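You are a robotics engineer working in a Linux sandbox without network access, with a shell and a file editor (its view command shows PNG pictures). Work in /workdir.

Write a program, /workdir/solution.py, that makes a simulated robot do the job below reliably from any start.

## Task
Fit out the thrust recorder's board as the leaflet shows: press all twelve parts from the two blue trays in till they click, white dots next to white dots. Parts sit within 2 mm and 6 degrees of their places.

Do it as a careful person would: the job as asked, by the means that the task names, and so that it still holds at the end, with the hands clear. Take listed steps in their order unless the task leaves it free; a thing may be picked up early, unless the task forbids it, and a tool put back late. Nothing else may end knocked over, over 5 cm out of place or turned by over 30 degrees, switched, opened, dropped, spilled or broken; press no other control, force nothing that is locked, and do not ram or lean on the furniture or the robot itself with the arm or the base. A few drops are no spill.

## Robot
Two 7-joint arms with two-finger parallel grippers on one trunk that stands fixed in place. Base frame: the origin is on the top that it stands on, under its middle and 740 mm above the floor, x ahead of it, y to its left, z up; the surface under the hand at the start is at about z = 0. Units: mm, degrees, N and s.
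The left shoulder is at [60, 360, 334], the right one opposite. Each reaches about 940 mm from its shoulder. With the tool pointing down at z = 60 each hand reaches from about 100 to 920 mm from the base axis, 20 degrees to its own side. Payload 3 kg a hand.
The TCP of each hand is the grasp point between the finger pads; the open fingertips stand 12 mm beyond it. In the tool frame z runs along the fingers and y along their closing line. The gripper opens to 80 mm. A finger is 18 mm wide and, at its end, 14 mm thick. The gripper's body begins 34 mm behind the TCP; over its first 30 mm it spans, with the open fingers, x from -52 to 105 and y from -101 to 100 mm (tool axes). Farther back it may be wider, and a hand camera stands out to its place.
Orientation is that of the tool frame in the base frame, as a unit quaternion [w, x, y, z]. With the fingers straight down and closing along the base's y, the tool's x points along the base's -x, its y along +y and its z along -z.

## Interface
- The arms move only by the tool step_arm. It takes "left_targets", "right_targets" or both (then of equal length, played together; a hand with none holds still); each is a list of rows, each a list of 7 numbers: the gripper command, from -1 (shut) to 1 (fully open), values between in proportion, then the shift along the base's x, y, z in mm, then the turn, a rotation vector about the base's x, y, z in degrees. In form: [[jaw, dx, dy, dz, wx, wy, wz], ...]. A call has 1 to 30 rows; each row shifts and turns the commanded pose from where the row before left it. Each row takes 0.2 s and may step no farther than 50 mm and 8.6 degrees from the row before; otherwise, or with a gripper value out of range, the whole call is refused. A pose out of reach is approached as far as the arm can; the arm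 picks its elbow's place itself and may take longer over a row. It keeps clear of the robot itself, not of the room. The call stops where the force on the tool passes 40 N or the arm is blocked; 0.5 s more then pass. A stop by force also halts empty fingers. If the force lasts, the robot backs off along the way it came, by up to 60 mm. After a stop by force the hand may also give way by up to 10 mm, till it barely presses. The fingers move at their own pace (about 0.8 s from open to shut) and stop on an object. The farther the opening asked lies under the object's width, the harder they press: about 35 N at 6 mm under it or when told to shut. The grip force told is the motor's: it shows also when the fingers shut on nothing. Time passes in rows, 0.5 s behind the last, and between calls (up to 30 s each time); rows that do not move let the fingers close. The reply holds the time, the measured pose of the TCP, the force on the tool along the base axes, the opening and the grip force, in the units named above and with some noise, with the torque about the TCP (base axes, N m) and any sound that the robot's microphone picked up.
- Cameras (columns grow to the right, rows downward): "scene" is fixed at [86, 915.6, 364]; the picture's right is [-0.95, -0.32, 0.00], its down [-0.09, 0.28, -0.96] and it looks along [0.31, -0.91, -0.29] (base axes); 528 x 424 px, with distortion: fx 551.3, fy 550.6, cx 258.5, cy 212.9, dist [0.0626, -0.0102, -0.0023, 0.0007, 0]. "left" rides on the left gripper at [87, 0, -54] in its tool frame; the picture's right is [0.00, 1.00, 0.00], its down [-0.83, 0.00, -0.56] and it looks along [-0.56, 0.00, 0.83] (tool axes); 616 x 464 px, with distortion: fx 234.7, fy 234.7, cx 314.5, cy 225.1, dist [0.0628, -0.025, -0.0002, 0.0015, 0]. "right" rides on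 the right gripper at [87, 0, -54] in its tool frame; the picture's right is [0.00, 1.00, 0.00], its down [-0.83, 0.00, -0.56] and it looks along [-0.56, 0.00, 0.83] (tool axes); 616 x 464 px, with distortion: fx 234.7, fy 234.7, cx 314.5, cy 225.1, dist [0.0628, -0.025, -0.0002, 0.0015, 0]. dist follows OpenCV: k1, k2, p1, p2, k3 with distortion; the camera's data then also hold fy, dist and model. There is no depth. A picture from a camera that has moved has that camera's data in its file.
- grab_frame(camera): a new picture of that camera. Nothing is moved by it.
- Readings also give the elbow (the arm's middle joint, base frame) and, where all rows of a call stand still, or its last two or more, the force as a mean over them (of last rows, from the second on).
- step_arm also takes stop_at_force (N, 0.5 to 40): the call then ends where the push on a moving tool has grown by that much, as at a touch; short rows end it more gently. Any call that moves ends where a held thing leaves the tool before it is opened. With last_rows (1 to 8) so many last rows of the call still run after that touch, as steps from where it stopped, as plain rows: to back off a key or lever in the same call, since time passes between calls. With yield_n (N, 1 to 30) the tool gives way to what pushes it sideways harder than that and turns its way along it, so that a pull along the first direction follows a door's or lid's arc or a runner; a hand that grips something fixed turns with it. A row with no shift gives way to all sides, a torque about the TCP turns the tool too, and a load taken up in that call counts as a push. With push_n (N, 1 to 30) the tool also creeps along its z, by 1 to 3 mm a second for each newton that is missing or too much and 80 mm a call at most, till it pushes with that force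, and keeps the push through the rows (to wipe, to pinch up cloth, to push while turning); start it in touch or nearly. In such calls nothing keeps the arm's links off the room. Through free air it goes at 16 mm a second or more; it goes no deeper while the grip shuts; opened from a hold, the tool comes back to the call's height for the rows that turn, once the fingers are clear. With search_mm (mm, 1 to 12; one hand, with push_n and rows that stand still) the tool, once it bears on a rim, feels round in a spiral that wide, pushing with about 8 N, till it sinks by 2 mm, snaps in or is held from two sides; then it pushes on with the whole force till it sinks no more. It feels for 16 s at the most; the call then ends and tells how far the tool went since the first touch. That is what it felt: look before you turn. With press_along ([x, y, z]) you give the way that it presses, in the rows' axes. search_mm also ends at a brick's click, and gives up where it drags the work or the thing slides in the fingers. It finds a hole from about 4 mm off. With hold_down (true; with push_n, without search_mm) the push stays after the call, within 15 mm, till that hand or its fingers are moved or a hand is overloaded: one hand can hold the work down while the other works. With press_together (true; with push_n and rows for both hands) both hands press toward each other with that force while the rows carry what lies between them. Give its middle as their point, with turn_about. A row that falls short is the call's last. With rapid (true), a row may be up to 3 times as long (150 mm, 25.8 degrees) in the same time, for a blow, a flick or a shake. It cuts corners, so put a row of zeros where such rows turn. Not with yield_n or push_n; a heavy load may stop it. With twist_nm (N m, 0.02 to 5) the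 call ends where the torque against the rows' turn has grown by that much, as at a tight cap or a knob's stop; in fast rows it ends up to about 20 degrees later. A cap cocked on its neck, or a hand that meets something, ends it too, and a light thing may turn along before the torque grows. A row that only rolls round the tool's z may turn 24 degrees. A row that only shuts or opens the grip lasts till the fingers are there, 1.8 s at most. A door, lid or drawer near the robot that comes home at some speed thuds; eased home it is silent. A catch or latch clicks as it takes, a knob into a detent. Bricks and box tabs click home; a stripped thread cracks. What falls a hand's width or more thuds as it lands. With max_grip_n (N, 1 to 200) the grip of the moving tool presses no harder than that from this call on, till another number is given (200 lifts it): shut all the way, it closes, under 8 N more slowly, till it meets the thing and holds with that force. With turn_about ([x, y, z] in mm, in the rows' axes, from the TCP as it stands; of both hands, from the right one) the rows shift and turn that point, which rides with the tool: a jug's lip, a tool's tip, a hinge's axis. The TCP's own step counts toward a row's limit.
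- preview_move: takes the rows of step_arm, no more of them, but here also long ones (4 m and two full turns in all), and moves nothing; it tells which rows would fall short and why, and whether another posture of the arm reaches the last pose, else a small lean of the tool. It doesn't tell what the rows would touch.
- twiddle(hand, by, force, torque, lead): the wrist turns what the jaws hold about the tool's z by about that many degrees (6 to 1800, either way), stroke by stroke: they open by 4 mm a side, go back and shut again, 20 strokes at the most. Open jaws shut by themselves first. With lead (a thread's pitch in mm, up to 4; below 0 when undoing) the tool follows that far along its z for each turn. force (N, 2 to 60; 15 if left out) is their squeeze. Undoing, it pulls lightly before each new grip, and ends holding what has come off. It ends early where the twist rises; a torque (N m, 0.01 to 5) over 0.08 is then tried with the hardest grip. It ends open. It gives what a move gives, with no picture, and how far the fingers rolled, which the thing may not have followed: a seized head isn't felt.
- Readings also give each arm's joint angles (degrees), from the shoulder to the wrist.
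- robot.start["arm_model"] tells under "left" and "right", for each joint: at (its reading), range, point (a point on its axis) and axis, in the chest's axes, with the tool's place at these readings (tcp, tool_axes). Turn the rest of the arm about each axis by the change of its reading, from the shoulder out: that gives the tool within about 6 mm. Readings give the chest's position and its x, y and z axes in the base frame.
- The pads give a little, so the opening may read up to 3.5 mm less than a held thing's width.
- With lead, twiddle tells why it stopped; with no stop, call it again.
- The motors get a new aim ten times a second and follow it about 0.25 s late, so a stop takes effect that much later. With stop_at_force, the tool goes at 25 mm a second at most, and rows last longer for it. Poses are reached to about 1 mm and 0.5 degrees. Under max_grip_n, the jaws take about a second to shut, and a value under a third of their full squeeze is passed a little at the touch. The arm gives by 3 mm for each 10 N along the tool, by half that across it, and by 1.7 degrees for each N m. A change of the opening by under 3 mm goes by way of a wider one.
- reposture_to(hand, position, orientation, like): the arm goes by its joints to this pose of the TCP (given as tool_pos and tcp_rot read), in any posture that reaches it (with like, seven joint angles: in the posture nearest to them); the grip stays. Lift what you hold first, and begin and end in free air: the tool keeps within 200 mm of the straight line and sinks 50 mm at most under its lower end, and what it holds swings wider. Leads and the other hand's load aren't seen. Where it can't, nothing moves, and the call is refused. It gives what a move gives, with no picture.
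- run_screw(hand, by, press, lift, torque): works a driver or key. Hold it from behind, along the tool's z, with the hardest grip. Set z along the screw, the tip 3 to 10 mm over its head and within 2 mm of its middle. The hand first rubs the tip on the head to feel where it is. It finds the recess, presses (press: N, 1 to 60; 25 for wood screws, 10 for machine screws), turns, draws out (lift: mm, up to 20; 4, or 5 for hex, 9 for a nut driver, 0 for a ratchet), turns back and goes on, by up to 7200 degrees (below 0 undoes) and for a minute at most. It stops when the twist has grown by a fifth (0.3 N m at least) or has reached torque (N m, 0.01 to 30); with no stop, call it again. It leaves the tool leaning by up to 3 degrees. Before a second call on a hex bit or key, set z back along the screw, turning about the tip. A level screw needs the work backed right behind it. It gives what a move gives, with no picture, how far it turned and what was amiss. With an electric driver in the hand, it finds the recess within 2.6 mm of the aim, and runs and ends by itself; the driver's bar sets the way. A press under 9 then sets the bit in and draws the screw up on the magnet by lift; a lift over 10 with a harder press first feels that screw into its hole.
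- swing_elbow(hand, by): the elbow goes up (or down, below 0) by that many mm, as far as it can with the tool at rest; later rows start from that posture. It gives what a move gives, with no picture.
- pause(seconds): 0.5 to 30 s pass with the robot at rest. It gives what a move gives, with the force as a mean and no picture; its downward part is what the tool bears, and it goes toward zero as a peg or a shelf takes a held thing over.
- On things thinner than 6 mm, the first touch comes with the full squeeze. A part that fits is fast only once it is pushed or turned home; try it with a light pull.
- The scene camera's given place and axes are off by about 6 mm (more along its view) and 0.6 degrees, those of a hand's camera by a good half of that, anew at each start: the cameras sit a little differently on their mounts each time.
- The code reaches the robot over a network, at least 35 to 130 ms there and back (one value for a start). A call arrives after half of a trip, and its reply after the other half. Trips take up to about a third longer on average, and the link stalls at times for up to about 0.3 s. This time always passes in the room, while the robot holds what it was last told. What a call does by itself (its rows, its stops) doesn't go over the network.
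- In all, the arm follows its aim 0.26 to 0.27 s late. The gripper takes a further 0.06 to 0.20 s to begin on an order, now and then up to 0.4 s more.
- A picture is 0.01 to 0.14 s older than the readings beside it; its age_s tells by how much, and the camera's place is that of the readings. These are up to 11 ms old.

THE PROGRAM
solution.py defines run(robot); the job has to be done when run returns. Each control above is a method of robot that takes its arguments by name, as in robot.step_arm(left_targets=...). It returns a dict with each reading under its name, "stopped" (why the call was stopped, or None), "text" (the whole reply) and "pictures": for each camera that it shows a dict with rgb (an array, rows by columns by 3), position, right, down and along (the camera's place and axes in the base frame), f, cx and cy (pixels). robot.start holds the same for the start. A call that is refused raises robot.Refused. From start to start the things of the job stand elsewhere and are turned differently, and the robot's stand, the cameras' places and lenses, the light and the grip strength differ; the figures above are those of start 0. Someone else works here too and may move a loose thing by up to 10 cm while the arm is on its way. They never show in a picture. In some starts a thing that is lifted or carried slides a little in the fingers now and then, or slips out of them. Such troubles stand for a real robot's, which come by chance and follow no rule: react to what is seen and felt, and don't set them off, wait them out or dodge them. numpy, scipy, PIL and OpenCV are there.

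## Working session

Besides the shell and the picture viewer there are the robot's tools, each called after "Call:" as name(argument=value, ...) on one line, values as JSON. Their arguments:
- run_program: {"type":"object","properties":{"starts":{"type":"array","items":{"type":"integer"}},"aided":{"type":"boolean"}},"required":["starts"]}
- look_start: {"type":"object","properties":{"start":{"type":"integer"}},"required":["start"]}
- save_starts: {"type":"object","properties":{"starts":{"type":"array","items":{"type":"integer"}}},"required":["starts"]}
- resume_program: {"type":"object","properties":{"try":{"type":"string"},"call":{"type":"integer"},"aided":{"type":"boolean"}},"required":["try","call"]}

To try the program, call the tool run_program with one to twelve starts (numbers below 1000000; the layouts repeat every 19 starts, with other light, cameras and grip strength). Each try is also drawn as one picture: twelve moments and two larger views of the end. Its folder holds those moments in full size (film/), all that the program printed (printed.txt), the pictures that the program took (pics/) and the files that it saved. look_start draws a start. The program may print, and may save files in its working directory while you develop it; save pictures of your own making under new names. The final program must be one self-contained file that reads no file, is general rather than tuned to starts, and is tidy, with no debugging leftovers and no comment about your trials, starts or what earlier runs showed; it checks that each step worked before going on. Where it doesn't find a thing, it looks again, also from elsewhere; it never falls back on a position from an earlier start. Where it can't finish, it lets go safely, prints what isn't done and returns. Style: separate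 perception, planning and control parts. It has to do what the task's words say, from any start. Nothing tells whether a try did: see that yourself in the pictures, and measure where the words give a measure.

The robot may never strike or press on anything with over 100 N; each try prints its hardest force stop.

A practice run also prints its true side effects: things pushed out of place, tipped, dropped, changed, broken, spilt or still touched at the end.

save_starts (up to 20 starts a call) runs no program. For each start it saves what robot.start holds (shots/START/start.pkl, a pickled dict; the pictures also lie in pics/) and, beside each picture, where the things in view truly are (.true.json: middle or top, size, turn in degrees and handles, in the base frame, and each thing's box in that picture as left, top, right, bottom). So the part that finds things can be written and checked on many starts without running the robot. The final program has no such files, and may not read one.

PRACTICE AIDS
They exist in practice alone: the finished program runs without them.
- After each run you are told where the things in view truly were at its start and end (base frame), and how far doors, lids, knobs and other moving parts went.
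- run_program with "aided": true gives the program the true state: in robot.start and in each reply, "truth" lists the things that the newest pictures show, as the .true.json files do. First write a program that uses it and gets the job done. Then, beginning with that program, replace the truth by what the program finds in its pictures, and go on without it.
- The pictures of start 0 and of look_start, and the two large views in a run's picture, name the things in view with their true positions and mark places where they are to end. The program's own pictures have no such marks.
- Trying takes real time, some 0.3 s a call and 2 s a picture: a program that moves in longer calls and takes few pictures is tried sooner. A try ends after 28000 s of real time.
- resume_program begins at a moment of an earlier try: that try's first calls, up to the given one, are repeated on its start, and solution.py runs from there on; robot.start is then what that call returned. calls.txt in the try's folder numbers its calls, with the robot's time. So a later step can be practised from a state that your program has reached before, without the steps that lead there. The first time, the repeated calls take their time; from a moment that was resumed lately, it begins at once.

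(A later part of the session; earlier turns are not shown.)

Call:
run_program(starts=[251,270,289,308,143,139,142,136,135,146,145,147], aided=true)

```text
start 251: the program ran to its end; ended at 342 s after 235 calls; force stops 0; side effects: none; picture: runs/025_start251/film.png
truly, at the start (base frame, mm): recorder carrier board middle [365.0, 40.0, 18.0], turned -90.0 degrees; blue processor module middle [193.0, 234.0, 6.0], turned -140.0 degrees; green amplifier module middle [268.0, 385.0, 9.0], turned 90.0 degrees; green amplifier module middle [488.0, -297.0, 5.0], turned 93.0 degrees; red current module middle [409.0, -274.0, 10.0], turned 164.0 degrees; purple clock module middle [297.0, 264.0, 12.0], turned -40.0 degrees; teal display module middle [432.0, 220.0, 10.0], turned -65.0 degrees; orange relay middle [467.0, 128.0, 10.0], turned 34.0 degrees; black buzzer middle [380.0, 173.0, 8.0], turned 66.0 degrees; yellow fuse middle [398.0, -164.0, 6.0], turned 75.0 degrees; green terminal plug middle [389.0, -341.0, 6.0], turned -3.0 degrees; green terminal plug middle [252.0, 146.0, 6.0], turned -97.0 degrees; silver menu knob middle [223.0, -264.0, 8.0], turned 90.0 degrees; thrust recorder leaflet middle [606.0, 20.0, 133.0], turned -90.0 degrees; blue parts tray middle [365.0, -215.0, 7.0], turned -90.0 degrees; yellow duster middle [341.0, -544.0, 17.0]
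truly, at the end (base frame, mm): recorder carrier board middle [365.0, 40.0, 18.0], turned -90.0 degrees; blue processor module middle [193.0, 234.0, 6.0], turned -140.0 degrees; green amplifier module middle [262.0, 380.0, 13.0], turned 94.0 degrees; green amplifier module middle [488.0, -297.0, 5.0], turned 93.0 degrees; red current module middle [409.0, -274.0, 10.0], turned 164.0 degrees; purple clock module middle [365.0, 54.0, 26.0], turned -90.0 degrees; teal display module middle [436.0, 222.0, 10.0], turned -61.0 degrees; orange relay middle [467.0, 128.0, 10.0], turned 34.0 degrees; black buzzer middle [391.0, 166.0, 7.0], turned 70.0 degrees; yellow fuse middle [398.0, -164.0, 6.0], turned 75.0 degrees; green terminal plug middle [389.0, -341.0, 6.0], turned -3.0 degrees; green terminal plug middle [252.0, 146.0, 6.0], turned -97.0 degrees; silver menu knob middle [223.0, -264.0, 8.0], turned 90.0 degrees
all twelve parts are in

start 270: the program ran to its end; ended at 334 s after 233 calls; force stops 0; side effects: none; picture: runs/025_start270/film.png
truly, at the start (base frame, mm): recorder carrier board middle [365.0, 40.0, 18.0], turned -90.0 degrees; blue processor module middle [193.0, 234.0, 6.0], turned -140.0 degrees; green amplifier module middle [268.0, 385.0, 9.0], turned 90.0 degrees; green amplifier module middle [488.0, -297.0, 5.0], turned 93.0 degrees; red current module middle [409.0, -274.0, 10.0], turned 164.0 degrees; purple clock module middle [297.0, 264.0, 12.0], turned -40.0 degrees; teal display module middle [432.0, 220.0, 10.0], turned -65.0 degrees; orange relay middle [467.0, 128.0, 10.0], turned 34.0 degrees; black buzzer middle [380.0, 173.0, 8.0], turned 66.0 degrees; yellow fuse middle [398.0, -164.0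, 6.0], turned 75.0 degrees; green terminal plug middle [389.0, -341.0, 6.0], turned -3.0 degrees; green terminal plug middle [252.0, 146.0, 6.0], turned -97.0 degrees; silver menu knob middle [223.0, -264.0, 8.0], turned 90.0 degrees; thrust recorder leaflet middle [606.0, 20.0, 133.0], turned -90.0 degrees; blue parts tray middle [365.0, -215.0, 7.0], turned -90.0 degrees; yellow duster middle [341.0, -544.0, 17.0]
truly, at the end (base frame, mm): recorder carrier board middle [365.0, 40.0, 18.0], turned -90.0 degrees; blue processor module middle [193.0, 234.0, 6.0], turned -140.0 degrees; green amplifier module middle [262.0, 379.0, 9.0], turned 93.0 degrees; green amplifier module middle [488.0, -297.0, 5.0], turned 93.0 degrees; red current module middle [409.0, -274.0, 10.0], turned 164.0 degrees; purple clock module middle [365.0, 55.0, 26.0], turned -90.0 degrees; teal display module middle [434.0, 221.0, 10.0], turned -62.0 degrees; orange relay middle [467.0, 128.0, 10.0], turned 34.0 degrees; black buzzer middle [379.0, 169.0, 8.0], turned 76.0 degrees; yellow fuse middle [398.0, -164.0, 6.0], turned 75.0 degrees; green terminal plug middle [389.0, -341.0, 6.0], turned -3.0 degrees; green terminal plug middle [252.0, 146.0, 6.0], turned -97.0 degrees; silver menu knob middle [223.0, -264.0, 8.0], turned 90.0 degrees
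all twelve parts are in

start 289: the program ran to its end; ended at 504 s after 373 calls; force stops 0; side effects: none; picture: runs/025_start289/film.png
truly, at the start (base frame, mm): recorder carrier board middle [365.0, 40.0, 18.0], turned -90.0 degrees; blue processor module middle [193.0, 234.0, 6.0], turned -140.0 degrees; green amplifier module middle [268.0, 385.0, 9.0], turned 90.0 degrees; green amplifier module middle [487.0, -297.0, 5.0], turned 93.0 degrees; red current module middle [408.0, -275.0, 10.0], turned 164.0 degrees; purple clock module middle [298.0, 264.0, 12.0], turned -40.0 degrees; teal display module middle [432.0, 220.0, 10.0], turned -65.0 degrees; orange relay middle [467.0, 128.0, 10.0], turned 34.0 degrees; black buzzer middle [380.0, 173.0, 8.0], turned 66.0 degrees; yellow fuse middle [398.0, -165.0, 6.0], turned 75.0 degrees; green terminal plug middle [389.0, -341.0, 6.0], turned -3.0 degrees; green terminal plug middle [253.0, 146.0, 6.0], turned -97.0 degrees; silver menu knob middle [223.0, -264.0, 8.0], turned 90.0 degrees; thrust recorder leaflet middle [606.0, 19.0, 133.0], turned -90.0 degrees; blue parts tray middle [365.0, -215.0, 7.0], turned -90.0 degrees; blue module tray middle [365.0, 295.0, 7.0], turned -90.0 degrees
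truly, at the end (base frame, mm): recorder carrier board middle [365.0, 40.0, 18.0], turned -90.0 degrees; blue processor module middle [193.0, 234.0, 6.0], turned -140.0 degrees; green amplifier module middle [261.0, 379.0, 14.0], turned 98.0 degrees; green amplifier module middle [487.0, -297.0, 5.0], turned 93.0 degrees; red current module middle [408.0, -275.0, 10.0], turned 164.0 degrees; purple clock module middle [365.0, 54.0, 26.0], turned -90.0 degrees; teal display module middle [438.0, 225.0, 10.0], turned -62.0 degrees; orange relay middle [467.0, 128.0, 10.0], turned 34.0 degrees; black buzzer middle [380.0, 172.0, 8.0], turned 67.0 degrees; yellow fuse middle [398.0, -165.0, 6.0], turned 75.0 degrees; green terminal plug middle [389.0, -341.0, 6.0], turned -3.0 degrees; green terminal plug middle [253.0, 146.0, 6.0], turned -97.0 degrees; silver menu knob middle [223.0, -264.0, 8.0], turned 90.0 degrees
CLOCK: the clock module does not go in as it is held
all twelve parts are in

start 308: the program ran to its end; ended at 339 s after 233 calls; force stops 0; side effects: none; picture: runs/025_start308/film.png
truly, at the start (base frame, mm): recorder carrier board middle [365.0, 40.0, 18.0], turned -90.0 degrees; blue processor module middle [193.0, 234.0, 6.0], turned -140.0 degrees; green amplifier module middle [268.0, 385.0, 9.0], turned 90.0 degrees; green amplifier module middle [488.0, -297.0, 5.0], turned 93.0 degrees; red current module middle [409.0, -274.0, 10.0], turned 164.0 degrees; purple clock module middle [297.0, 264.0, 12.0], turned -40.0 degrees; teal display module middle [432.0, 220.0, 10.0], turned -65.0 degrees; orange relay middle [467.0, 128.0, 10.0], turned 34.0 degrees; black buzzer middle [380.0, 173.0, 8.0], turned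 66.0 degrees; yellow fuse middle [398.0, -164.0, 6.0], turned 75.0 degrees; green terminal plug middle [389.0, -341.0, 6.0], turned -3.0 degrees; green terminal plug middle [252.0, 146.0, 6.0], turned -97.0 degrees; silver menu knob middle [223.0, -264.0, 8.0], turned 90.0 degrees; thrust recorder leaflet middle [606.0, 20.0, 133.0], turned -90.0 degrees; blue parts tray middle [365.0, -215.0, 7.0], turned -90.0 degrees; blue module tray middle [365.0, 295.0, 7.0], turned -90.0 degrees
truly, at the end (base frame, mm): recorder carrier board middle [365.0, 40.0, 18.0], turned -90.0 degrees; blue processor module middle [193.0, 234.0, 6.0], turned -140.0 degrees; green amplifier module middle [262.0, 373.0, 9.0], turned 100.0 degrees; green amplifier module middle [488.0, -297.0, 5.0], turned 93.0 degrees; red current module middle [409.0, -274.0, 10.0], turned 164.0 degrees; purple clock module middle [365.0, 55.0, 26.0], turned -90.0 degrees; teal display module middle [435.0, 222.0, 10.0], turned -59.0 degrees; orange relay middle [467.0, 128.0, 10.0], turned 34.0 degrees; black buzzer middle [392.0, 167.0, 7.0], turned 67.0 degrees; yellow fuse middle [398.0, -164.0, 6.0], turned 75.0 degrees; green terminal plug middle [389.0, -341.0, 6.0], turned -3.0 degrees; green terminal plug middle [252.0, 146.0, 6.0], turned -97.0 degrees; silver menu knob middle [223.0, -264.0, 8.0], turned 90.0 degrees
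all twelve parts are in

start 143: the program ran to its end; ended at 621 s after 440 calls; force stops 0; side effects: log plug is still touched; picture: runs/025_start143/film.png
truly, at the start (base frame, mm): recorder carrier board middle [392.0, -9.0, 18.0], turned -87.0 degrees; blue processor module middle [210.0, 83.0, 6.0], turned 123.0 degrees; green amplifier module middle [256.0, 26.0, 5.0], turned -88.0 degrees; green amplifier module middle [387.0, -354.0, 9.0], turned 147.0 degrees; red current module middle [358.0, -215.0, 10.0], turned 84.0 degrees; purple clock module middle [395.0, 249.0, 10.0], turned -103.0 degrees; teal display module middle [516.0, 289.0, 6.0], turned -28.0 degrees; orange relay middle [289.0, -264.0, 14.0], turned -21.0 degrees; black buzzer middle [293.0, 339.0, 12.0], turned 67.0 degrees; yellow fuse middle [216.0, -194.0, 9.0], turned 10.0 degrees; green terminal plug middle [233.0, -230.0, 6.0], turned -146.0 degrees; green terminal plug middle [275.0, 239.0, 10.0], turned 96.0 degrees; silver menu knob middle [325.0, -172.0, 12.0], turned -168.0 degrees; thrust recorder leaflet middle [615.0, 25.0, 133.0], turned -92.0 degrees; blue parts tray middle [365.0, -265.0, 7.0], turned -90.0 degrees; blue module tray middle [365.0, 245.0, 7.0], turned -90.0 degrees
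truly, at the end (base frame, mm): recorder carrier board middle [392.0, -9.0, 18.0], turned -87.0 degrees; blue processor module middle [210.0, 83.0, 6.0], turned 123.0 degrees; green amplifier module middle [256.0, 26.0, 5.0], turned -88.0 degrees; green amplifier module middle [387.0, -354.0, 9.0], turned 147.0 degrees; red current module middle [358.0, -215.0, 10.0], turned 84.0 degrees; teal display module middle [516.0, 289.0, 6.0], turned -28.0 degrees; orange relay middle [289.0, -264.0, 14.0], turned -21.0 degrees; black buzzer middle [293.0, 339.0, 12.0], turned 67.0 degrees; yellow fuse middle [439.0, -76.0, 28.0], turned -86.0 degrees; green terminal plug middle [233.0, -230.0, 6.0], turned -146.0 degrees; green terminal plug middle [397.0, -83.0, 37.0], turned -87.0 degrees; silver menu knob middle [325.0, -172.0, 12.0], turned -168.0 degrees; blue parts tray middle [365.0, -265.0, 7.0], turned -90.0 degrees; thrust recorder leaflet middle [615.0, 25.0, 133.0], turned -92.0 degrees; blue module tray middle [365.0, 245.0, 7.0], turned -90.0 degrees

start 139: the program ran to its end; ended at 385 s after 298 calls; force stops 0; side effects: none; picture: runs/025_start139/film.png
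truly, at the start (base frame, mm): recorder carrier board middle [258.0, 40.0, 18.0], turned -92.0 degrees; blue processor module middle [342.0, 212.0, 10.0], turned 28.0 degrees; green amplifier module middle [422.0, 415.0, 5.0], turned 135.0 degrees; green amplifier module middle [465.0, -221.0, 5.0], turned 131.0 degrees; red current module middle [264.0, -127.0, 10.0], turned -14.0 degrees; purple clock module middle [384.0, 134.0, 6.0], turned 87.0 degrees; teal display module middle [322.0, 295.0, 10.0], turned 153.0 degrees; orange relay middle [389.0, -79.0, 10.0], turned 137.0 degrees; black buzzer middle [412.0, 333.0, 8.0], turned 89.0 degrees; yellow fuse middle [231.0, -296.0, 6.0], turned 124.0 degrees; green terminal plug middle [321.0, -176.0, 10.0], turned 11.0 degrees; green terminal plug middle [231.0, 351.0, 10.0], turned 153.0 degrees; silver menu knob middle [339.0, -312.0, 12.0], turned 57.0 degrees; thrust recorder leaflet middle [515.0, 40.0, 133.0], turned -90.0 degrees; yellow duster middle [241.0, -544.0, 17.0]; blue parts tray middle [265.0, -215.0, 7.0], turned -90.0 degrees
truly, at the end (base frame, mm): recorder carrier board middle [175.0, 33.0, 18.0], turned -97.0 degrees; blue processor module middle [342.0, 212.0, 10.0], turned 28.0 degrees; green amplifier module middle [422.0, 415.0, 5.0], turned 135.0 degrees; green amplifier module middle [465.0, -221.0, 5.0], turned 131.0 degrees; red current module middle [264.0, -127.0, 10.0], turned -14.0 degrees; purple clock module middle [384.0, 134.0, 6.0], turned 87.0 degrees; teal display module middle [322.0, 295.0, 10.0], turned 153.0 degrees; orange relay middle [389.0, -79.0, 10.0], turned 137.0 degrees; black buzzer middle [412.0, 333.0, 8.0], turned 89.0 degrees; yellow fuse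 middle [210.0, -42.0, 28.0], turned 83.0 degrees; green terminal plug middle [321.0, -177.0, 10.0], turned 11.0 degrees; green terminal plug middle [231.0, 351.0, 10.0], turned 153.0 degrees; silver menu knob middle [340.0, -312.0, 12.0], turned 57.0 degrees
all twelve parts are in

start 142: the program ran to its end; ended at 496 s after 354 calls; force stops 0; side effects: none; picture: runs/025_start142/film.png
truly, at the start (base frame, mm): recorder carrier board middle [324.0, 49.0, 18.0], turned -92.0 degrees; blue processor module middle [389.0, 264.0, 10.0], turned 24.0 degrees; green amplifier module middle [210.0, 145.0, 5.0], turned 47.0 degrees; green amplifier module middle [238.0, -195.0, 9.0], turned -129.0 degrees; red current module middle [167.0, -28.0, 6.0], turned 2.0 degrees; purple clock module middle [156.0, 301.0, 6.0], turned 87.0 degrees; teal display module middle [140.0, 188.0, 6.0], turned 164.0 degrees; orange relay middle [455.0, -254.0, 10.0], turned 107.0 degrees; black buzzer middle [253.0, 336.0, 12.0], turned -71.0 degrees; yellow fuse middle [195.0, -255.0, 9.0], turned -14.0 degrees; green terminal plug middle [337.0, -344.0, 6.0], turned 88.0 degrees; green terminal plug middle [312.0, 351.0, 10.0], turned 139.0 degrees; silver menu knob middle [312.0, -172.0, 12.0], turned -167.0 degrees; thrust recorder leaflet middle [558.0, 70.0, 133.0], turned -92.0 degrees; blue module tray middle [315.0, 295.0, 7.0], turned -90.0 degrees; blue parts tray middle [315.0, -215.0, 7.0], turned -90.0 degrees
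truly, at the end (base frame, mm): recorder carrier board middle [324.0, 49.0, 18.0], turned -92.0 degrees; blue processor module middle [389.0, 264.0, 10.0], turned 24.0 degrees; green amplifier module middle [210.0, 145.0, 5.0], turned 47.0 degrees; green amplifier module middle [239.0, -195.0, 9.0], turned -129.0 degrees; red current module middle [167.0, -28.0, 6.0], turned 2.0 degrees; purple clock module middle [156.0, 301.0, 6.0], turned 87.0 degrees; teal display module middle [140.0, 188.0, 6.0], turned 164.0 degrees; orange relay middle [455.0, -254.0, 10.0], turned 107.0 degrees; black buzzer middle [253.0, 336.0, 12.0], turned -71.0 degrees; yellow fuse middle [365.0, -24.0, 28.0], turned -92.0 degrees; green terminal plug middle [337.0, -344.0, 6.0], turned 88.0 degrees; green terminal plug middle [312.0, 351.0, 10.0], turned 139.0 degrees; silver menu knob middle [279.0, 18.0, 32.0], turned -161.0 degrees
FUSE: the fuse is not seen where it was
all twelve parts are in

start 136: the program ran to its end; ended at 621 s after 439 calls; force stops 0; side effects: none; picture: runs/025_start136/film.png
truly, at the start (base frame, mm): recorder carrier board middle [338.0, -72.0, 18.0], turned -84.0 degrees; blue processor module middle [395.0, 181.0, 10.0], turned 170.0 degrees; green amplifier module middle [234.0, 228.0, 9.0], turned -22.0 degrees; green amplifier module middle [198.0, -191.0, 5.0], turned 54.0 degrees; red current module middle [265.0, -320.0, 10.0], turned 71.0 degrees; purple clock module middle [177.0, -41.0, 6.0], turned -10.0 degrees; teal display module middle [196.0, 45.0, 6.0], turned -4.0 degrees; orange relay middle [202.0, -82.0, 10.0], turned -176.0 degrees; black buzzer middle [412.0, 235.0, 12.0], turned 136.0 degrees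; yellow fuse middle [268.0, -440.0, 9.0], turned -127.0 degrees; green terminal plug middle [171.0, -12.0, 6.0], turned 7.0 degrees; green terminal plug middle [308.0, 211.0, 10.0], turned 18.0 degrees; silver menu knob middle [266.0, -394.0, 12.0], turned -158.0 degrees; thrust recorder leaflet middle [560.0, -58.0, 133.0], turned -89.0 degrees; yellow duster middle [291.0, -644.0, 17.0]; blue parts tray middle [315.0, -315.0, 7.0], turned -90.0 degrees
truly, at the end (base frame, mm): recorder carrier board middle [338.0, -72.0, 18.0], turned -84.0 degrees; blue processor module middle [395.0, 183.0, 10.0], turned 169.0 degrees; green amplifier module middle [234.0, 230.0, 9.0], turned -22.0 degrees; green amplifier module middle [198.0, -191.0, 5.0], turned 54.0 degrees; red current module middle [265.0, -320.0, 10.0], turned 71.0 degrees; purple clock module middle [177.0, -41.0, 6.0], turned -10.0 degrees; teal display module middle [196.0, 45.0, 6.0], turned -4.0 degrees; orange relay middle [202.0, -82.0, 10.0], turned -176.0 degrees; black buzzer middle [294.0, -71.0, 27.0], turned -84.0 degrees; yellow fuse middle [390.0, -137.0, 28.0], turned -84.0 degrees; green terminal plug middle [171.0, -12.0, 6.0], turned 7.0 degrees; green terminal plug middle [307.0, 213.0, 10.0], turned 18.0 degrees; silver menu knob middle [266.0, -394.0, 12.0], turned -158.0 degrees; blue parts tray middle [315.0, -315.0, 7.0], turned -90.0 degrees; thrust recorder leaflet middle [560.0, -58.0, 133.0], turned -89.0 degrees; blue module tray middle [315.0, 197.0, 7.0], turned -90.0 degrees
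the buzzer has gone in askew and is taken out again

start 135: the program ran to its end; ended at 489 s after 347 calls; force stops 0; side effects: none; picture: runs/025_start135/film.png
truly, at the start (base frame, mm): recorder carrier board middle [354.0, 6.0, 18.0], turned -91.0 degrees; blue processor module middle [161.0, 285.0, 6.0], turned 35.0 degrees; green amplifier module middle [416.0, 196.0, 9.0], turned 74.0 degrees; green amplifier module middle [308.0, -190.0, 9.0], turned 138.0 degrees; red current module middle [240.0, -232.0, 6.0], turned 94.0 degrees; purple clock module middle [305.0, 403.0, 6.0], turned 153.0 degrees; teal display module middle [527.0, 278.0, 6.0], turned -166.0 degrees; orange relay middle [418.0, -348.0, 14.0], turned -87.0 degrees; black buzzer middle [456.0, 8.0, 8.0], turned -149.0 degrees; yellow fuse middle [365.0, -180.0, 6.0], turned 140.0 degrees; green terminal plug middle [219.0, -121.0, 6.0], turned -125.0 degrees; green terminal plug middle [226.0, -54.0, 6.0], turned -45.0 degrees; silver menu knob middle [475.0, -127.0, 8.0], turned -105.0 degrees; thrust recorder leaflet middle [615.0, -10.0, 133.0], turned -90.0 degrees; blue parts tray middle [361.0, -268.0, 7.0], turned -90.0 degrees; blue module tray middle [365.0, 245.0, 7.0], turned -90.0 degrees
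truly, at the end (base frame, mm): recorder carrier board middle [354.0, 6.0, 18.0], turned -91.0 degrees; blue processor module middle [161.0, 285.0, 6.0], turned 35.0 degrees; green amplifier module middle [416.0, 196.0, 9.0], turned 74.0 degrees; green amplifier module middle [308.0, -190.0, 9.0], turned 138.0 degrees; red current module middle [398.0, -19.0, 26.0], turned -91.0 degrees; purple clock module middle [305.0, 403.0, 6.0], turned 153.0 degrees; teal display module middle [527.0, 278.0, 6.0], turned -166.0 degrees; orange relay middle [418.0, -348.0, 14.0], turned -87.0 degrees; black buzzer middle [456.0, 8.0, 8.0], turned -149.0 degrees; yellow fuse middle [397.0, -65.0, 28.0], turned 89.0 degrees; green terminal plug middle [219.0, -121.0, 6.0], turned -125.0 degrees; green terminal plug middle [226.0, -54.0, 6.0], turned -45.0 degrees; silver menu knob middle [475.0, -127.0, 8.0], turned -105.0 degrees
FUSE: the right hand did not get a proper hold of the fuse
all twelve parts are in

start 146: the program ran to its end; ended at 621 s after 436 calls; force stops 0; side effects: log plug is still touched; picture: runs/025_start146/film.png
truly, at the start (base frame, mm): recorder carrier board middle [326.0, -45.0, 18.0], turned -89.0 degrees; blue processor module middle [338.0, 108.0, 10.0], turned -147.0 degrees; green amplifier module middle [189.0, -50.0, 5.0], turned -96.0 degrees; green amplifier module middle [328.0, -192.0, 5.0], turned 1.0 degrees; red current module middle [387.0, -283.0, 10.0], turned 39.0 degrees; purple clock module middle [237.0, 351.0, 6.0], turned -58.0 degrees; teal display module middle [279.0, 112.0, 10.0], turned 90.0 degrees; orange relay middle [297.0, -324.0, 14.0], turned 8.0 degrees; yellow fuse middle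 [447.0, -176.0, 9.0], turned 0.0 degrees; green terminal plug middle [263.0, 220.0, 10.0], turned 67.0 degrees; silver menu knob middle [392.0, -399.0, 12.0], turned 103.0 degrees; thrust recorder leaflet middle [565.0, -60.0, 133.0], turned -90.0 degrees; blue parts tray middle [326.0, -319.0, 7.0], turned -88.0 degrees; yellow duster middle [291.0, -644.0, 17.0]; blue module tray middle [315.0, 195.0, 7.0], turned -90.0 degrees
truly, at the end (base frame, mm): recorder carrier board middle [326.0, -45.0, 18.0], turned -89.0 degrees; blue processor module middle [338.0, 108.0, 10.0], turned -147.0 degrees; green amplifier module middle [189.0, -50.0, 5.0], turned -96.0 degrees; green amplifier module middle [328.0, -192.0, 5.0], turned 1.0 degrees; red current module middle [387.0, -283.0, 10.0], turned 39.0 degrees; purple clock module middle [237.0, 351.0, 6.0], turned -58.0 degrees; teal display module middle [279.0, 112.0, 10.0], turned 90.0 degrees; orange relay middle [297.0, -324.0, 14.0], turned 8.0 degrees; yellow fuse middle [447.0, -176.0, 9.0], turned 0.0 degrees; green terminal plug middle [284.0, -120.0, 55.0], turned -90.0 degrees; green terminal plug middle [327.0, -119.0, 30.0], turned -90.0 degrees; silver menu knob middle [392.0, -399.0, 12.0], turned 103.0 degrees; blue parts tray middle [326.0, -319.0, 7.0], turned -88.0 degrees; thrust recorder leaflet middle [565.0, -60.0, 133.0], turned -90.0 degrees; blue module tray middle [315.0, 195.0, 7.0], turned -90.0 degrees
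POWER: the terminal plug is not seen where it was

start 145: the program ran to its end; ended at 379 s after 267 calls; force stops 0; side effects: none; picture: runs/025_start145/film.png
truly, at the start (base frame, mm): recorder carrier board middle [379.0, -60.0, 18.0], turned -87.0 degrees; blue processor module middle [340.0, 277.0, 10.0], turned 41.0 degrees; green amplifier module middle [254.0, -50.0, 5.0], turned 1.0 degrees; green amplifier module middle [390.0, -381.0, 9.0], turned -17.0 degrees; red current module middle [571.0, -310.0, 6.0], turned 3.0 degrees; purple clock module middle [165.0, 105.0, 6.0], turned -167.0 degrees; teal display module middle [156.0, 230.0, 6.0], turned -88.0 degrees; orange relay middle [408.0, -224.0, 14.0], turned -169.0 degrees; black buzzer middle [487.0, 4.0, 8.0], turned -170.0 degrees; yellow fuse middle [243.0, -396.0, 9.0], turned -174.0 degrees; green terminal plug middle [404.0, -293.0, 10.0], turned 30.0 degrees; green terminal plug middle [282.0, 216.0, 10.0], turned -32.0 degrees; silver menu knob middle [137.0, -212.0, 8.0], turned -4.0 degrees; thrust recorder leaflet middle [615.0, -60.0, 133.0], turned -90.0 degrees; yellow duster middle [341.0, -644.0, 17.0]; blue parts tray middle [365.0, -315.0, 7.0], turned -90.0 degrees
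truly, at the end (base frame, mm): recorder carrier board middle [379.0, -60.0, 18.0], turned -87.0 degrees; blue processor module middle [376.0, 5.0, 27.0], turned -87.0 degrees; green amplifier module middle [254.0, -50.0, 5.0], turned 1.0 degrees; green amplifier module middle [390.0, -381.0, 9.0], turned -17.0 degrees; red current module middle [571.0, -310.0, 6.0], turned 3.0 degrees; purple clock module middle [165.0, 105.0, 6.0], turned -167.0 degrees; teal display module middle [156.0, 230.0, 6.0], turned -88.0 degrees; orange relay middle [408.0, -224.0, 14.0], turned -169.0 degrees; black buzzer middle [487.0, 4.0, 8.0], turned -170.0 degrees; yellow fuse middle [243.0, -396.0, 9.0], turned -174.0 degrees; green terminal plug middle [404.0, -293.0, 10.0], turned 30.0 degrees; green terminal plug middle [282.0, 216.0, 10.0], turned -32.0 degrees; silver menu knob middle [337.0, -96.0, 32.0], turned 13.0 degrees
all twelve parts are in

start 147: the program ran to its end; ended at 622 s after 429 calls; force stops 0; side effects: none; picture: runs/025_start147/film.png
truly, at the start (base frame, mm): recorder carrier board middle [365.0, 90.0, 18.0], turned -90.0 degrees; blue processor module middle [207.0, 152.0, 6.0], turned -99.0 degrees; green amplifier module middle [373.0, 344.0, 9.0], turned 22.0 degrees; green amplifier module middle [504.0, -206.0, 5.0], turned 8.0 degrees; red current module middle [368.0, -128.0, 10.0], turned -92.0 degrees; purple clock module middle [201.0, 102.0, 6.0], turned -2.0 degrees; teal display module middle [429.0, 369.0, 10.0], turned 6.0 degrees; orange relay middle [179.0, 2.0, 10.0], turned -33.0 degrees; black buzzer middle [198.0, 374.0, 8.0], turned 177.0 degrees; yellow fuse middle [472.0, 53.0, 9.0],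 turned -3.0 degrees; green terminal plug middle [471.0, 129.0, 6.0], turned -28.0 degrees; green terminal plug middle [471.0, 177.0, 6.0], turned 65.0 degrees; silver menu knob middle [221.0, -15.0, 8.0], turned -135.0 degrees; thrust recorder leaflet middle [606.0, 78.0, 133.0], turned -90.0 degrees; blue module tray middle [365.0, 345.0, 7.0], turned -90.0 degrees; blue parts tray middle [365.0, -165.0, 7.0], turned -90.0 degrees
truly, at the end (base frame, mm): recorder carrier board middle [365.0, 90.0, 18.0], turned -90.0 degrees; blue processor module middle [207.0, 152.0, 6.0], turned -99.0 degrees; green amplifier module middle [373.0, 344.0, 9.0], turned 22.0 degrees; green amplifier module middle [504.0, -206.0, 5.0], turned 8.0 degrees; purple clock module middle [202.0, 103.0, 6.0], turned -4.0 degrees; teal display module middle [429.0, 369.0, 10.0], turned 6.0 degrees; orange relay middle [179.0, 2.0, 10.0], turned -33.0 degrees; black buzzer middle [321.0, 96.0, 27.0], turned -91.0 degrees; yellow fuse middle [472.0, 53.0, 9.0], turned -3.0 degrees; green terminal plug middle [471.0, 129.0, 6.0], turned -28.0 degrees; green terminal plug middle [471.0, 177.0, 6.0], turned 65.0 degrees; silver menu knob middle [221.0, -15.0, 8.0], turned -135.0 degrees; blue module tray middle [365.0, 345.0, 7.0], turned -90.0 degrees; blue parts tray middle [365.0, -165.0, 7.0], turned -90.0 degrees; thrust recorder leaflet middle [606.0, 78.0, 133.0], turned -90.0 degrees
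BUZZER: the buzzer slipped out of the right hand
the buzzer has gone in askew and is taken out again
```

```bash
cd /workdir; for s in 251 270 289 308; do echo == $s; grep -A40 "===== CLOCK" runs/025_start$s/log.txt | grep -v "search_board\|note_all\|^      " | cut -c1-230 | head -32; done
```

```text
== 251
 128 ===== CLOCK t=166 cpu=62
 133 recognise 1v clock module [297.4 264.6  12.8] y-40 up[ 0. -0.  1.] low6.6 s5.8 m0.24 TRUE d[0.4 0.6 0.8] dyaw -0 tilt 1 
 136 recognise 2v clock module [297.4 264.6  12.4] y-40 up[-0. -0.  1.] low6.1 s4.6 m0.22 TRUE d[0.4 0.6 0.4] dyaw 0 tilt 1 
 139 pick right [293.6 267.7  23.1] y-220 t12 in part [-4.9  0.  18.3] open 30 cost 1.8
 140 refit 3v [-0.2  0.1  0.8  0. ] s4.9 TRUE d[ 0.2  0.6 -0.1] dyaw 0 tilt 1 
 146 ease_in short 0.1 off [-0.6  0.1 -0.2] F [-0.7 -0.4 -0.1] 
 148 grip w 20.8/22.0 F [ 0.8 -0.2 -0.3] 
 194 lift_free True [1.5 1.7 1.6 1.7 1.5 1.6 1.6 1.2 1.4 1.6 1.5 1.2 1.2 1.3 1.3 1.5 1.1 1.2 1.3 1.4 1.3 1.7 0.2] w 20.8 
 201 fit_grip [ 0.   0.3 -0.2 -0.  -0.1  0.5] marks [417, -31] TRUE d[-0.2  0.7 -0.2] dyaw 0 tilt 1 
 201 follow_board True 0.39 [-0.4  0.2  0.1  0.2] 
 213    heard: snap
 214 press True h0.4 [365.   59.6  38. ] y-269 t12 6.7/-0 5.8/1 4.7/3 4.2/4 4.0/6 3.5/6 2.4/8 2.2/9 0.4/8 0.4/2 side [-0.5 -0. ] F [3. 1.] 
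 217 refit 1v [ 0.1  0.6  0.  -0.6] s3.2 TRUE d[-0.1  0.6  0. ] dyaw -0 tilt 1 
 217 ===== INSPECT
 230 follow_board True 0.40 [ 0.3 -0.2 -0.  -0.3] 
 230 follow_board True 0.52 [-0.6 -0.   0.   0.1] 
 230 refit 1v [ 0.5  0.1 -0.   0.6] s3.5 TRUE d[ 0.3  0.1 -0.1] dyaw 1 tilt 1 
 230 inspect done (7s)
 235 END t=342 cpu=80
== 270
 128 ===== CLOCK t=165 cpu=64
 133 recognise 1v clock module [297.1 264.1  10.4] y-40 up[-0. -0.  1.] low4.1 s5.9 m0.23 TRUE d[ 0.1  0.1 -1.6] dyaw 0 tilt 1 
 136 recognise 2v clock module [297.3 264.3  13.2] y-41 up[-0. -0.  1.] low7.0 s4.1 m0.27 TRUE d[ 0.3 -0.7  1.2] dyaw 2 tilt 1 
 139 pick right [295.9 265.6  25.3] y-221 t12 in part [-1.9  0.  18.3] open 30 cost 1.0
 140 refit 3v [-0.  -0.  -0.  -0.5] s4.5 TRUE d[ 0.3 -0.7  1.2] dyaw 2 tilt 1 
 146 ease_in short 0.3 off [ 0.7  0.6 -0.2] F [ 0.5  0.  -1. ] 
 148 grip w 20.8/22.0 F [ 0.6 -0.7  0.6] 
 194 lift_free True [2.  1.5 1.4 1.4 1.5 1.6 1.4 1.5 1.2 1.5 1.4 1.6 1.5 1.1 1.6 1.4 1.2 1.3 1.1 1.3 1.4 1.2 0.1] w 20.8 
 201 fit_grip [ 0.   0.5 -0.3  0.  -0.2 -0.3] marks [341, 46] TRUE d[ 0.5  0.9 -1.3] dyaw -0 tilt 1 
 201 follow_board True 0.35 [-0.   0.6 -0.1  0.2] 
 210    heard: snap
 212 press True h1.3 [365.2  55.8  38.4] y90 t12 7.1/2 6.3/2 5.4/4 5.1/5 4.4/8 4.3/8 3.5/9 1.9/7 1.3/11 1.3/5 side [-0.1  0.1] F [6. 2.] 
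 215 refit 1v [ 0.2  0.9  0.  -0.5] s3.3 TRUE d[-0.1  0.3  0.1] dyaw -0 tilt 1 
 215 ===== INSPECT
 228 follow_board True 0.45 [ 0.2  1.2 -0.1 -0.2] 
 228 follow_board True 0.54 [-0.4 -0.1  0.2 -0.1] 
 228 refit 1v [ 0.5  0.7 -0.   0.4] s3.1 TRUE d[0.5 0.1 0.1] dyaw 0 tilt 1 
 228 inspect done (7s)
 233 END t=334 cpu=82
== 289
 128 ===== CLOCK t=163 cpu=66
 133 recognise 1v clock module [297.6 264.1  14.6] y-40 up[-0. -0.  1.] low8.3 s5.6 m0.18 TRUE d[-0.4  0.1  2.6] dyaw -0 tilt 1 
 136 recognise 2v clock module [297.5 264.2  12.2] y-40 up[-0. -0.  1.] low5.9 s4.6 m0.24 TRUE d[-0.5  0.2  0.2] dyaw -0 tilt 1 
 142 pick right [293.8 267.3  23. ] y-220 t12 in part [-4.9  0.  18.3] open 30 cost 1.8
 143 refit 3v [-0.2  0.1  0.9 -0.1] s5.2 TRUE d[-0.6  0.3 -0.2] dyaw -0 tilt 1 
 147 ease_in short -1.3 off [0.4 0.5 1.5] F [ 0.6 -0.3 -0.6] 
 149 grip w 20.7/22.0 F [ 0.1 -0.5 -0.3] 
 195 lift_free True [1.6 1.5 1.8 1.4 1.5 1.6 1.4 1.7 1.3 1.6 1.6 1.2 1.5 1.4 1.3 1.3 1.3 1.3 1.3 1.4 1.3 1.2 0. ] w 20.7 
 202 fit_grip [ 0.1  0.3 -0.5 -0.1 -0.1  0.2] marks [392, 39] TRUE d[-0.7 -0.1 -0.8] dyaw -0 tilt 1 
 202 follow_board True 0.41 [-0.4  0.1  0.  -0.2] 
 215 press False h2.1 [365.2  58.3  36.2] y-270 t12 6.8/1 5.6/2 4.9/3 4.5/4 3.6/6 3.2/10 2.5/9 2.1/13 2.1/12 2.1/16 2.1/21 2.1/9 side [-0.7  0.5] F [12.  6.] 
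 216 is_held_down False [-0.7  3.1 -0.4] 
 220 fit_grip [-0.5  0.3 -0.1 -0.1 -0.2  0.1] marks [424, 50] TRUE d[-0.9  0.2  0.4] dyaw -0 tilt 1 
 220 follow_board True 0.42 [ 0.1  0.1  0.  -0.1] 
 238 press False h1.9 [365.3  58.   36.6] y-270 t12 6.8/-0 6.0/2 5.0/2 4.1/3 3.9/5 3.2/6 2.0/8 1.9/10 1.9/13 1.9/16 1.9/18 1.9/22 1.9/8 side [-0.8  0.2] F [12.  9.] 
 239 is_held_down False [-2.5  0.8  1. ] 
 243 fit_grip [ 0.1  0.3 -0.5 -0.1 -0.1  0. ] marks [427, 87] TRUE d[-0.5  0.3 -0.4] dyaw 0 tilt 1 
 243 follow_board True 0.42 [ 0.1 -0.  -0.1  0. ] 
 257 press False h2.3 [365.4  58.4  36. ] y-270 t12 7.3/0 6.6/1 5.3/2 4.4/4 4.3/5 3.5/5 2.5/8 2.4/9 2.4/13 2.3/15 2.3/18 2.3/24 2.3/7 side [-0.1  0.3] F [11.  7.] 
 258 is_held_down False [ 0.   1.4 -3. ] 
 259 !!! SETBACK in seat the clock module does not go in as it is held
 263 fit_grip [-0.1 -0.   0.5 -0.  -0.  -0.3] marks [345, -55] TRUE d[ 0.1  0.2 -0.2] dyaw 0 tilt 1 
 265    stop row 7 (right hand): TOUCH
 267 put_down [250.  58.   6.] 
 272 make_safe done 
 305 follow_board True 0.38 [-0.2 -0.4 -0.1  0. ] 
 305 ===== CLOCK t=402 cpu=95
 309 recognise 1v clock module [250.1  57.8   6.1] y-90 up[-0. -0.  1.] low-0.1 s5.8 m0.24 TRUE d[ 0.1 -0.2  0.1] dyaw 0 tilt 0 
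 313    REFUSED reposture_to it found no way there; nothing moved
 320 recognise 2v clock module [250.1  57.7   6.5] y-90 up[-0. -0.  1.] low0.2 s4.5 m0.25 TRUE d[ 0.1 -0.3  0.5] dyaw 0 tilt 0 
 326 pick left [250.2  57.7  17.9] y-90 t0 in part [ 0.   0.  17.7] open 30 cost 0.0
 327 refit 3v [ 0.1  0.  -0.  -0. ] s4.6 TRUE d[ 0.2 -0.2  0.4] dyaw 0 tilt 0 
== 308
 128 ===== CLOCK t=169 cpu=63
 133 recognise 1v clock module [296.8 264.2   9.7] y-40 up[-0. -0.  1.] low3.4 s6.0 m0.22 TRUE d[-0.2  0.2 -2.3] dyaw -0 tilt 1 
 136 recognise 2v clock module [297.1 264.5  12.4] y-40 up[-0. -0.  1.] low6.2 s4.1 m0.24 TRUE d[0.1 0.5 0.4] dyaw 0 tilt 1 
 142 pick right [295.7 265.7  23.2] y-220 t12 in part [-1.9  0.  18.3] open 30 cost 1.0
 143 refit 3v [-0.2  0.1  0.8 -0. ] s5.3 TRUE d[-0.1  0.7 -0. ] dyaw 0 tilt 1 
 146 ease_in short 0.3 off [-0.1  0.2 -0.3] F [0.  0.  0.7] 
 148 grip w 20.7/22.0 F [ 0.7 -0.6  1.2] 
 194 lift_free True [ 1.5  1.6  1.9  1.5  1.5  1.5  1.3  1.4  1.4  1.3  1.5  1.4  1.3  1.4  1.4  1.2  1.2  1.   1.   1.5  1.4  1.3 -0. ] w 20.7 
 201 fit_grip [ 0.   0.4 -0.1  0.  -0.1 -0.1] marks [339, 4] TRUE d[-1.2  0.7 -0.1] dyaw 0 tilt 2 
 201 follow_board True 0.37 [-0.2  0.6 -0.   0.1] 
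 210    heard: snap
 212 press True h0.4 [365.   56.8  38.6] y-270 t12 6.3/-0 5.6/2 4.9/2 4.2/4 4.0/5 3.0/6 2.1/8 1.1/7 0.4/7 0.4/3 side [-0.8  0.2] F [1. 1.] 
 215 refit 1v [ 0.   0.9  0.  -0.3] s2.4 TRUE d[-0.3  0.3  0.1] dyaw -0 tilt 1 
 215 ===== INSPECT
 228 follow_board True 0.42 [-0.5  0.8 -0.1 -0.3] 
 228 follow_board True 0.52 [-0.5 -0.6  0.1  0.1] 
 228 refit 1v [ 0.4  0.9 -0.   0.3] s3.3 TRUE d[ 0.2 -0.1  0. ] dyaw 0 tilt 1 
 228 inspect done (7s)
 233 END t=339 cpu=80
```

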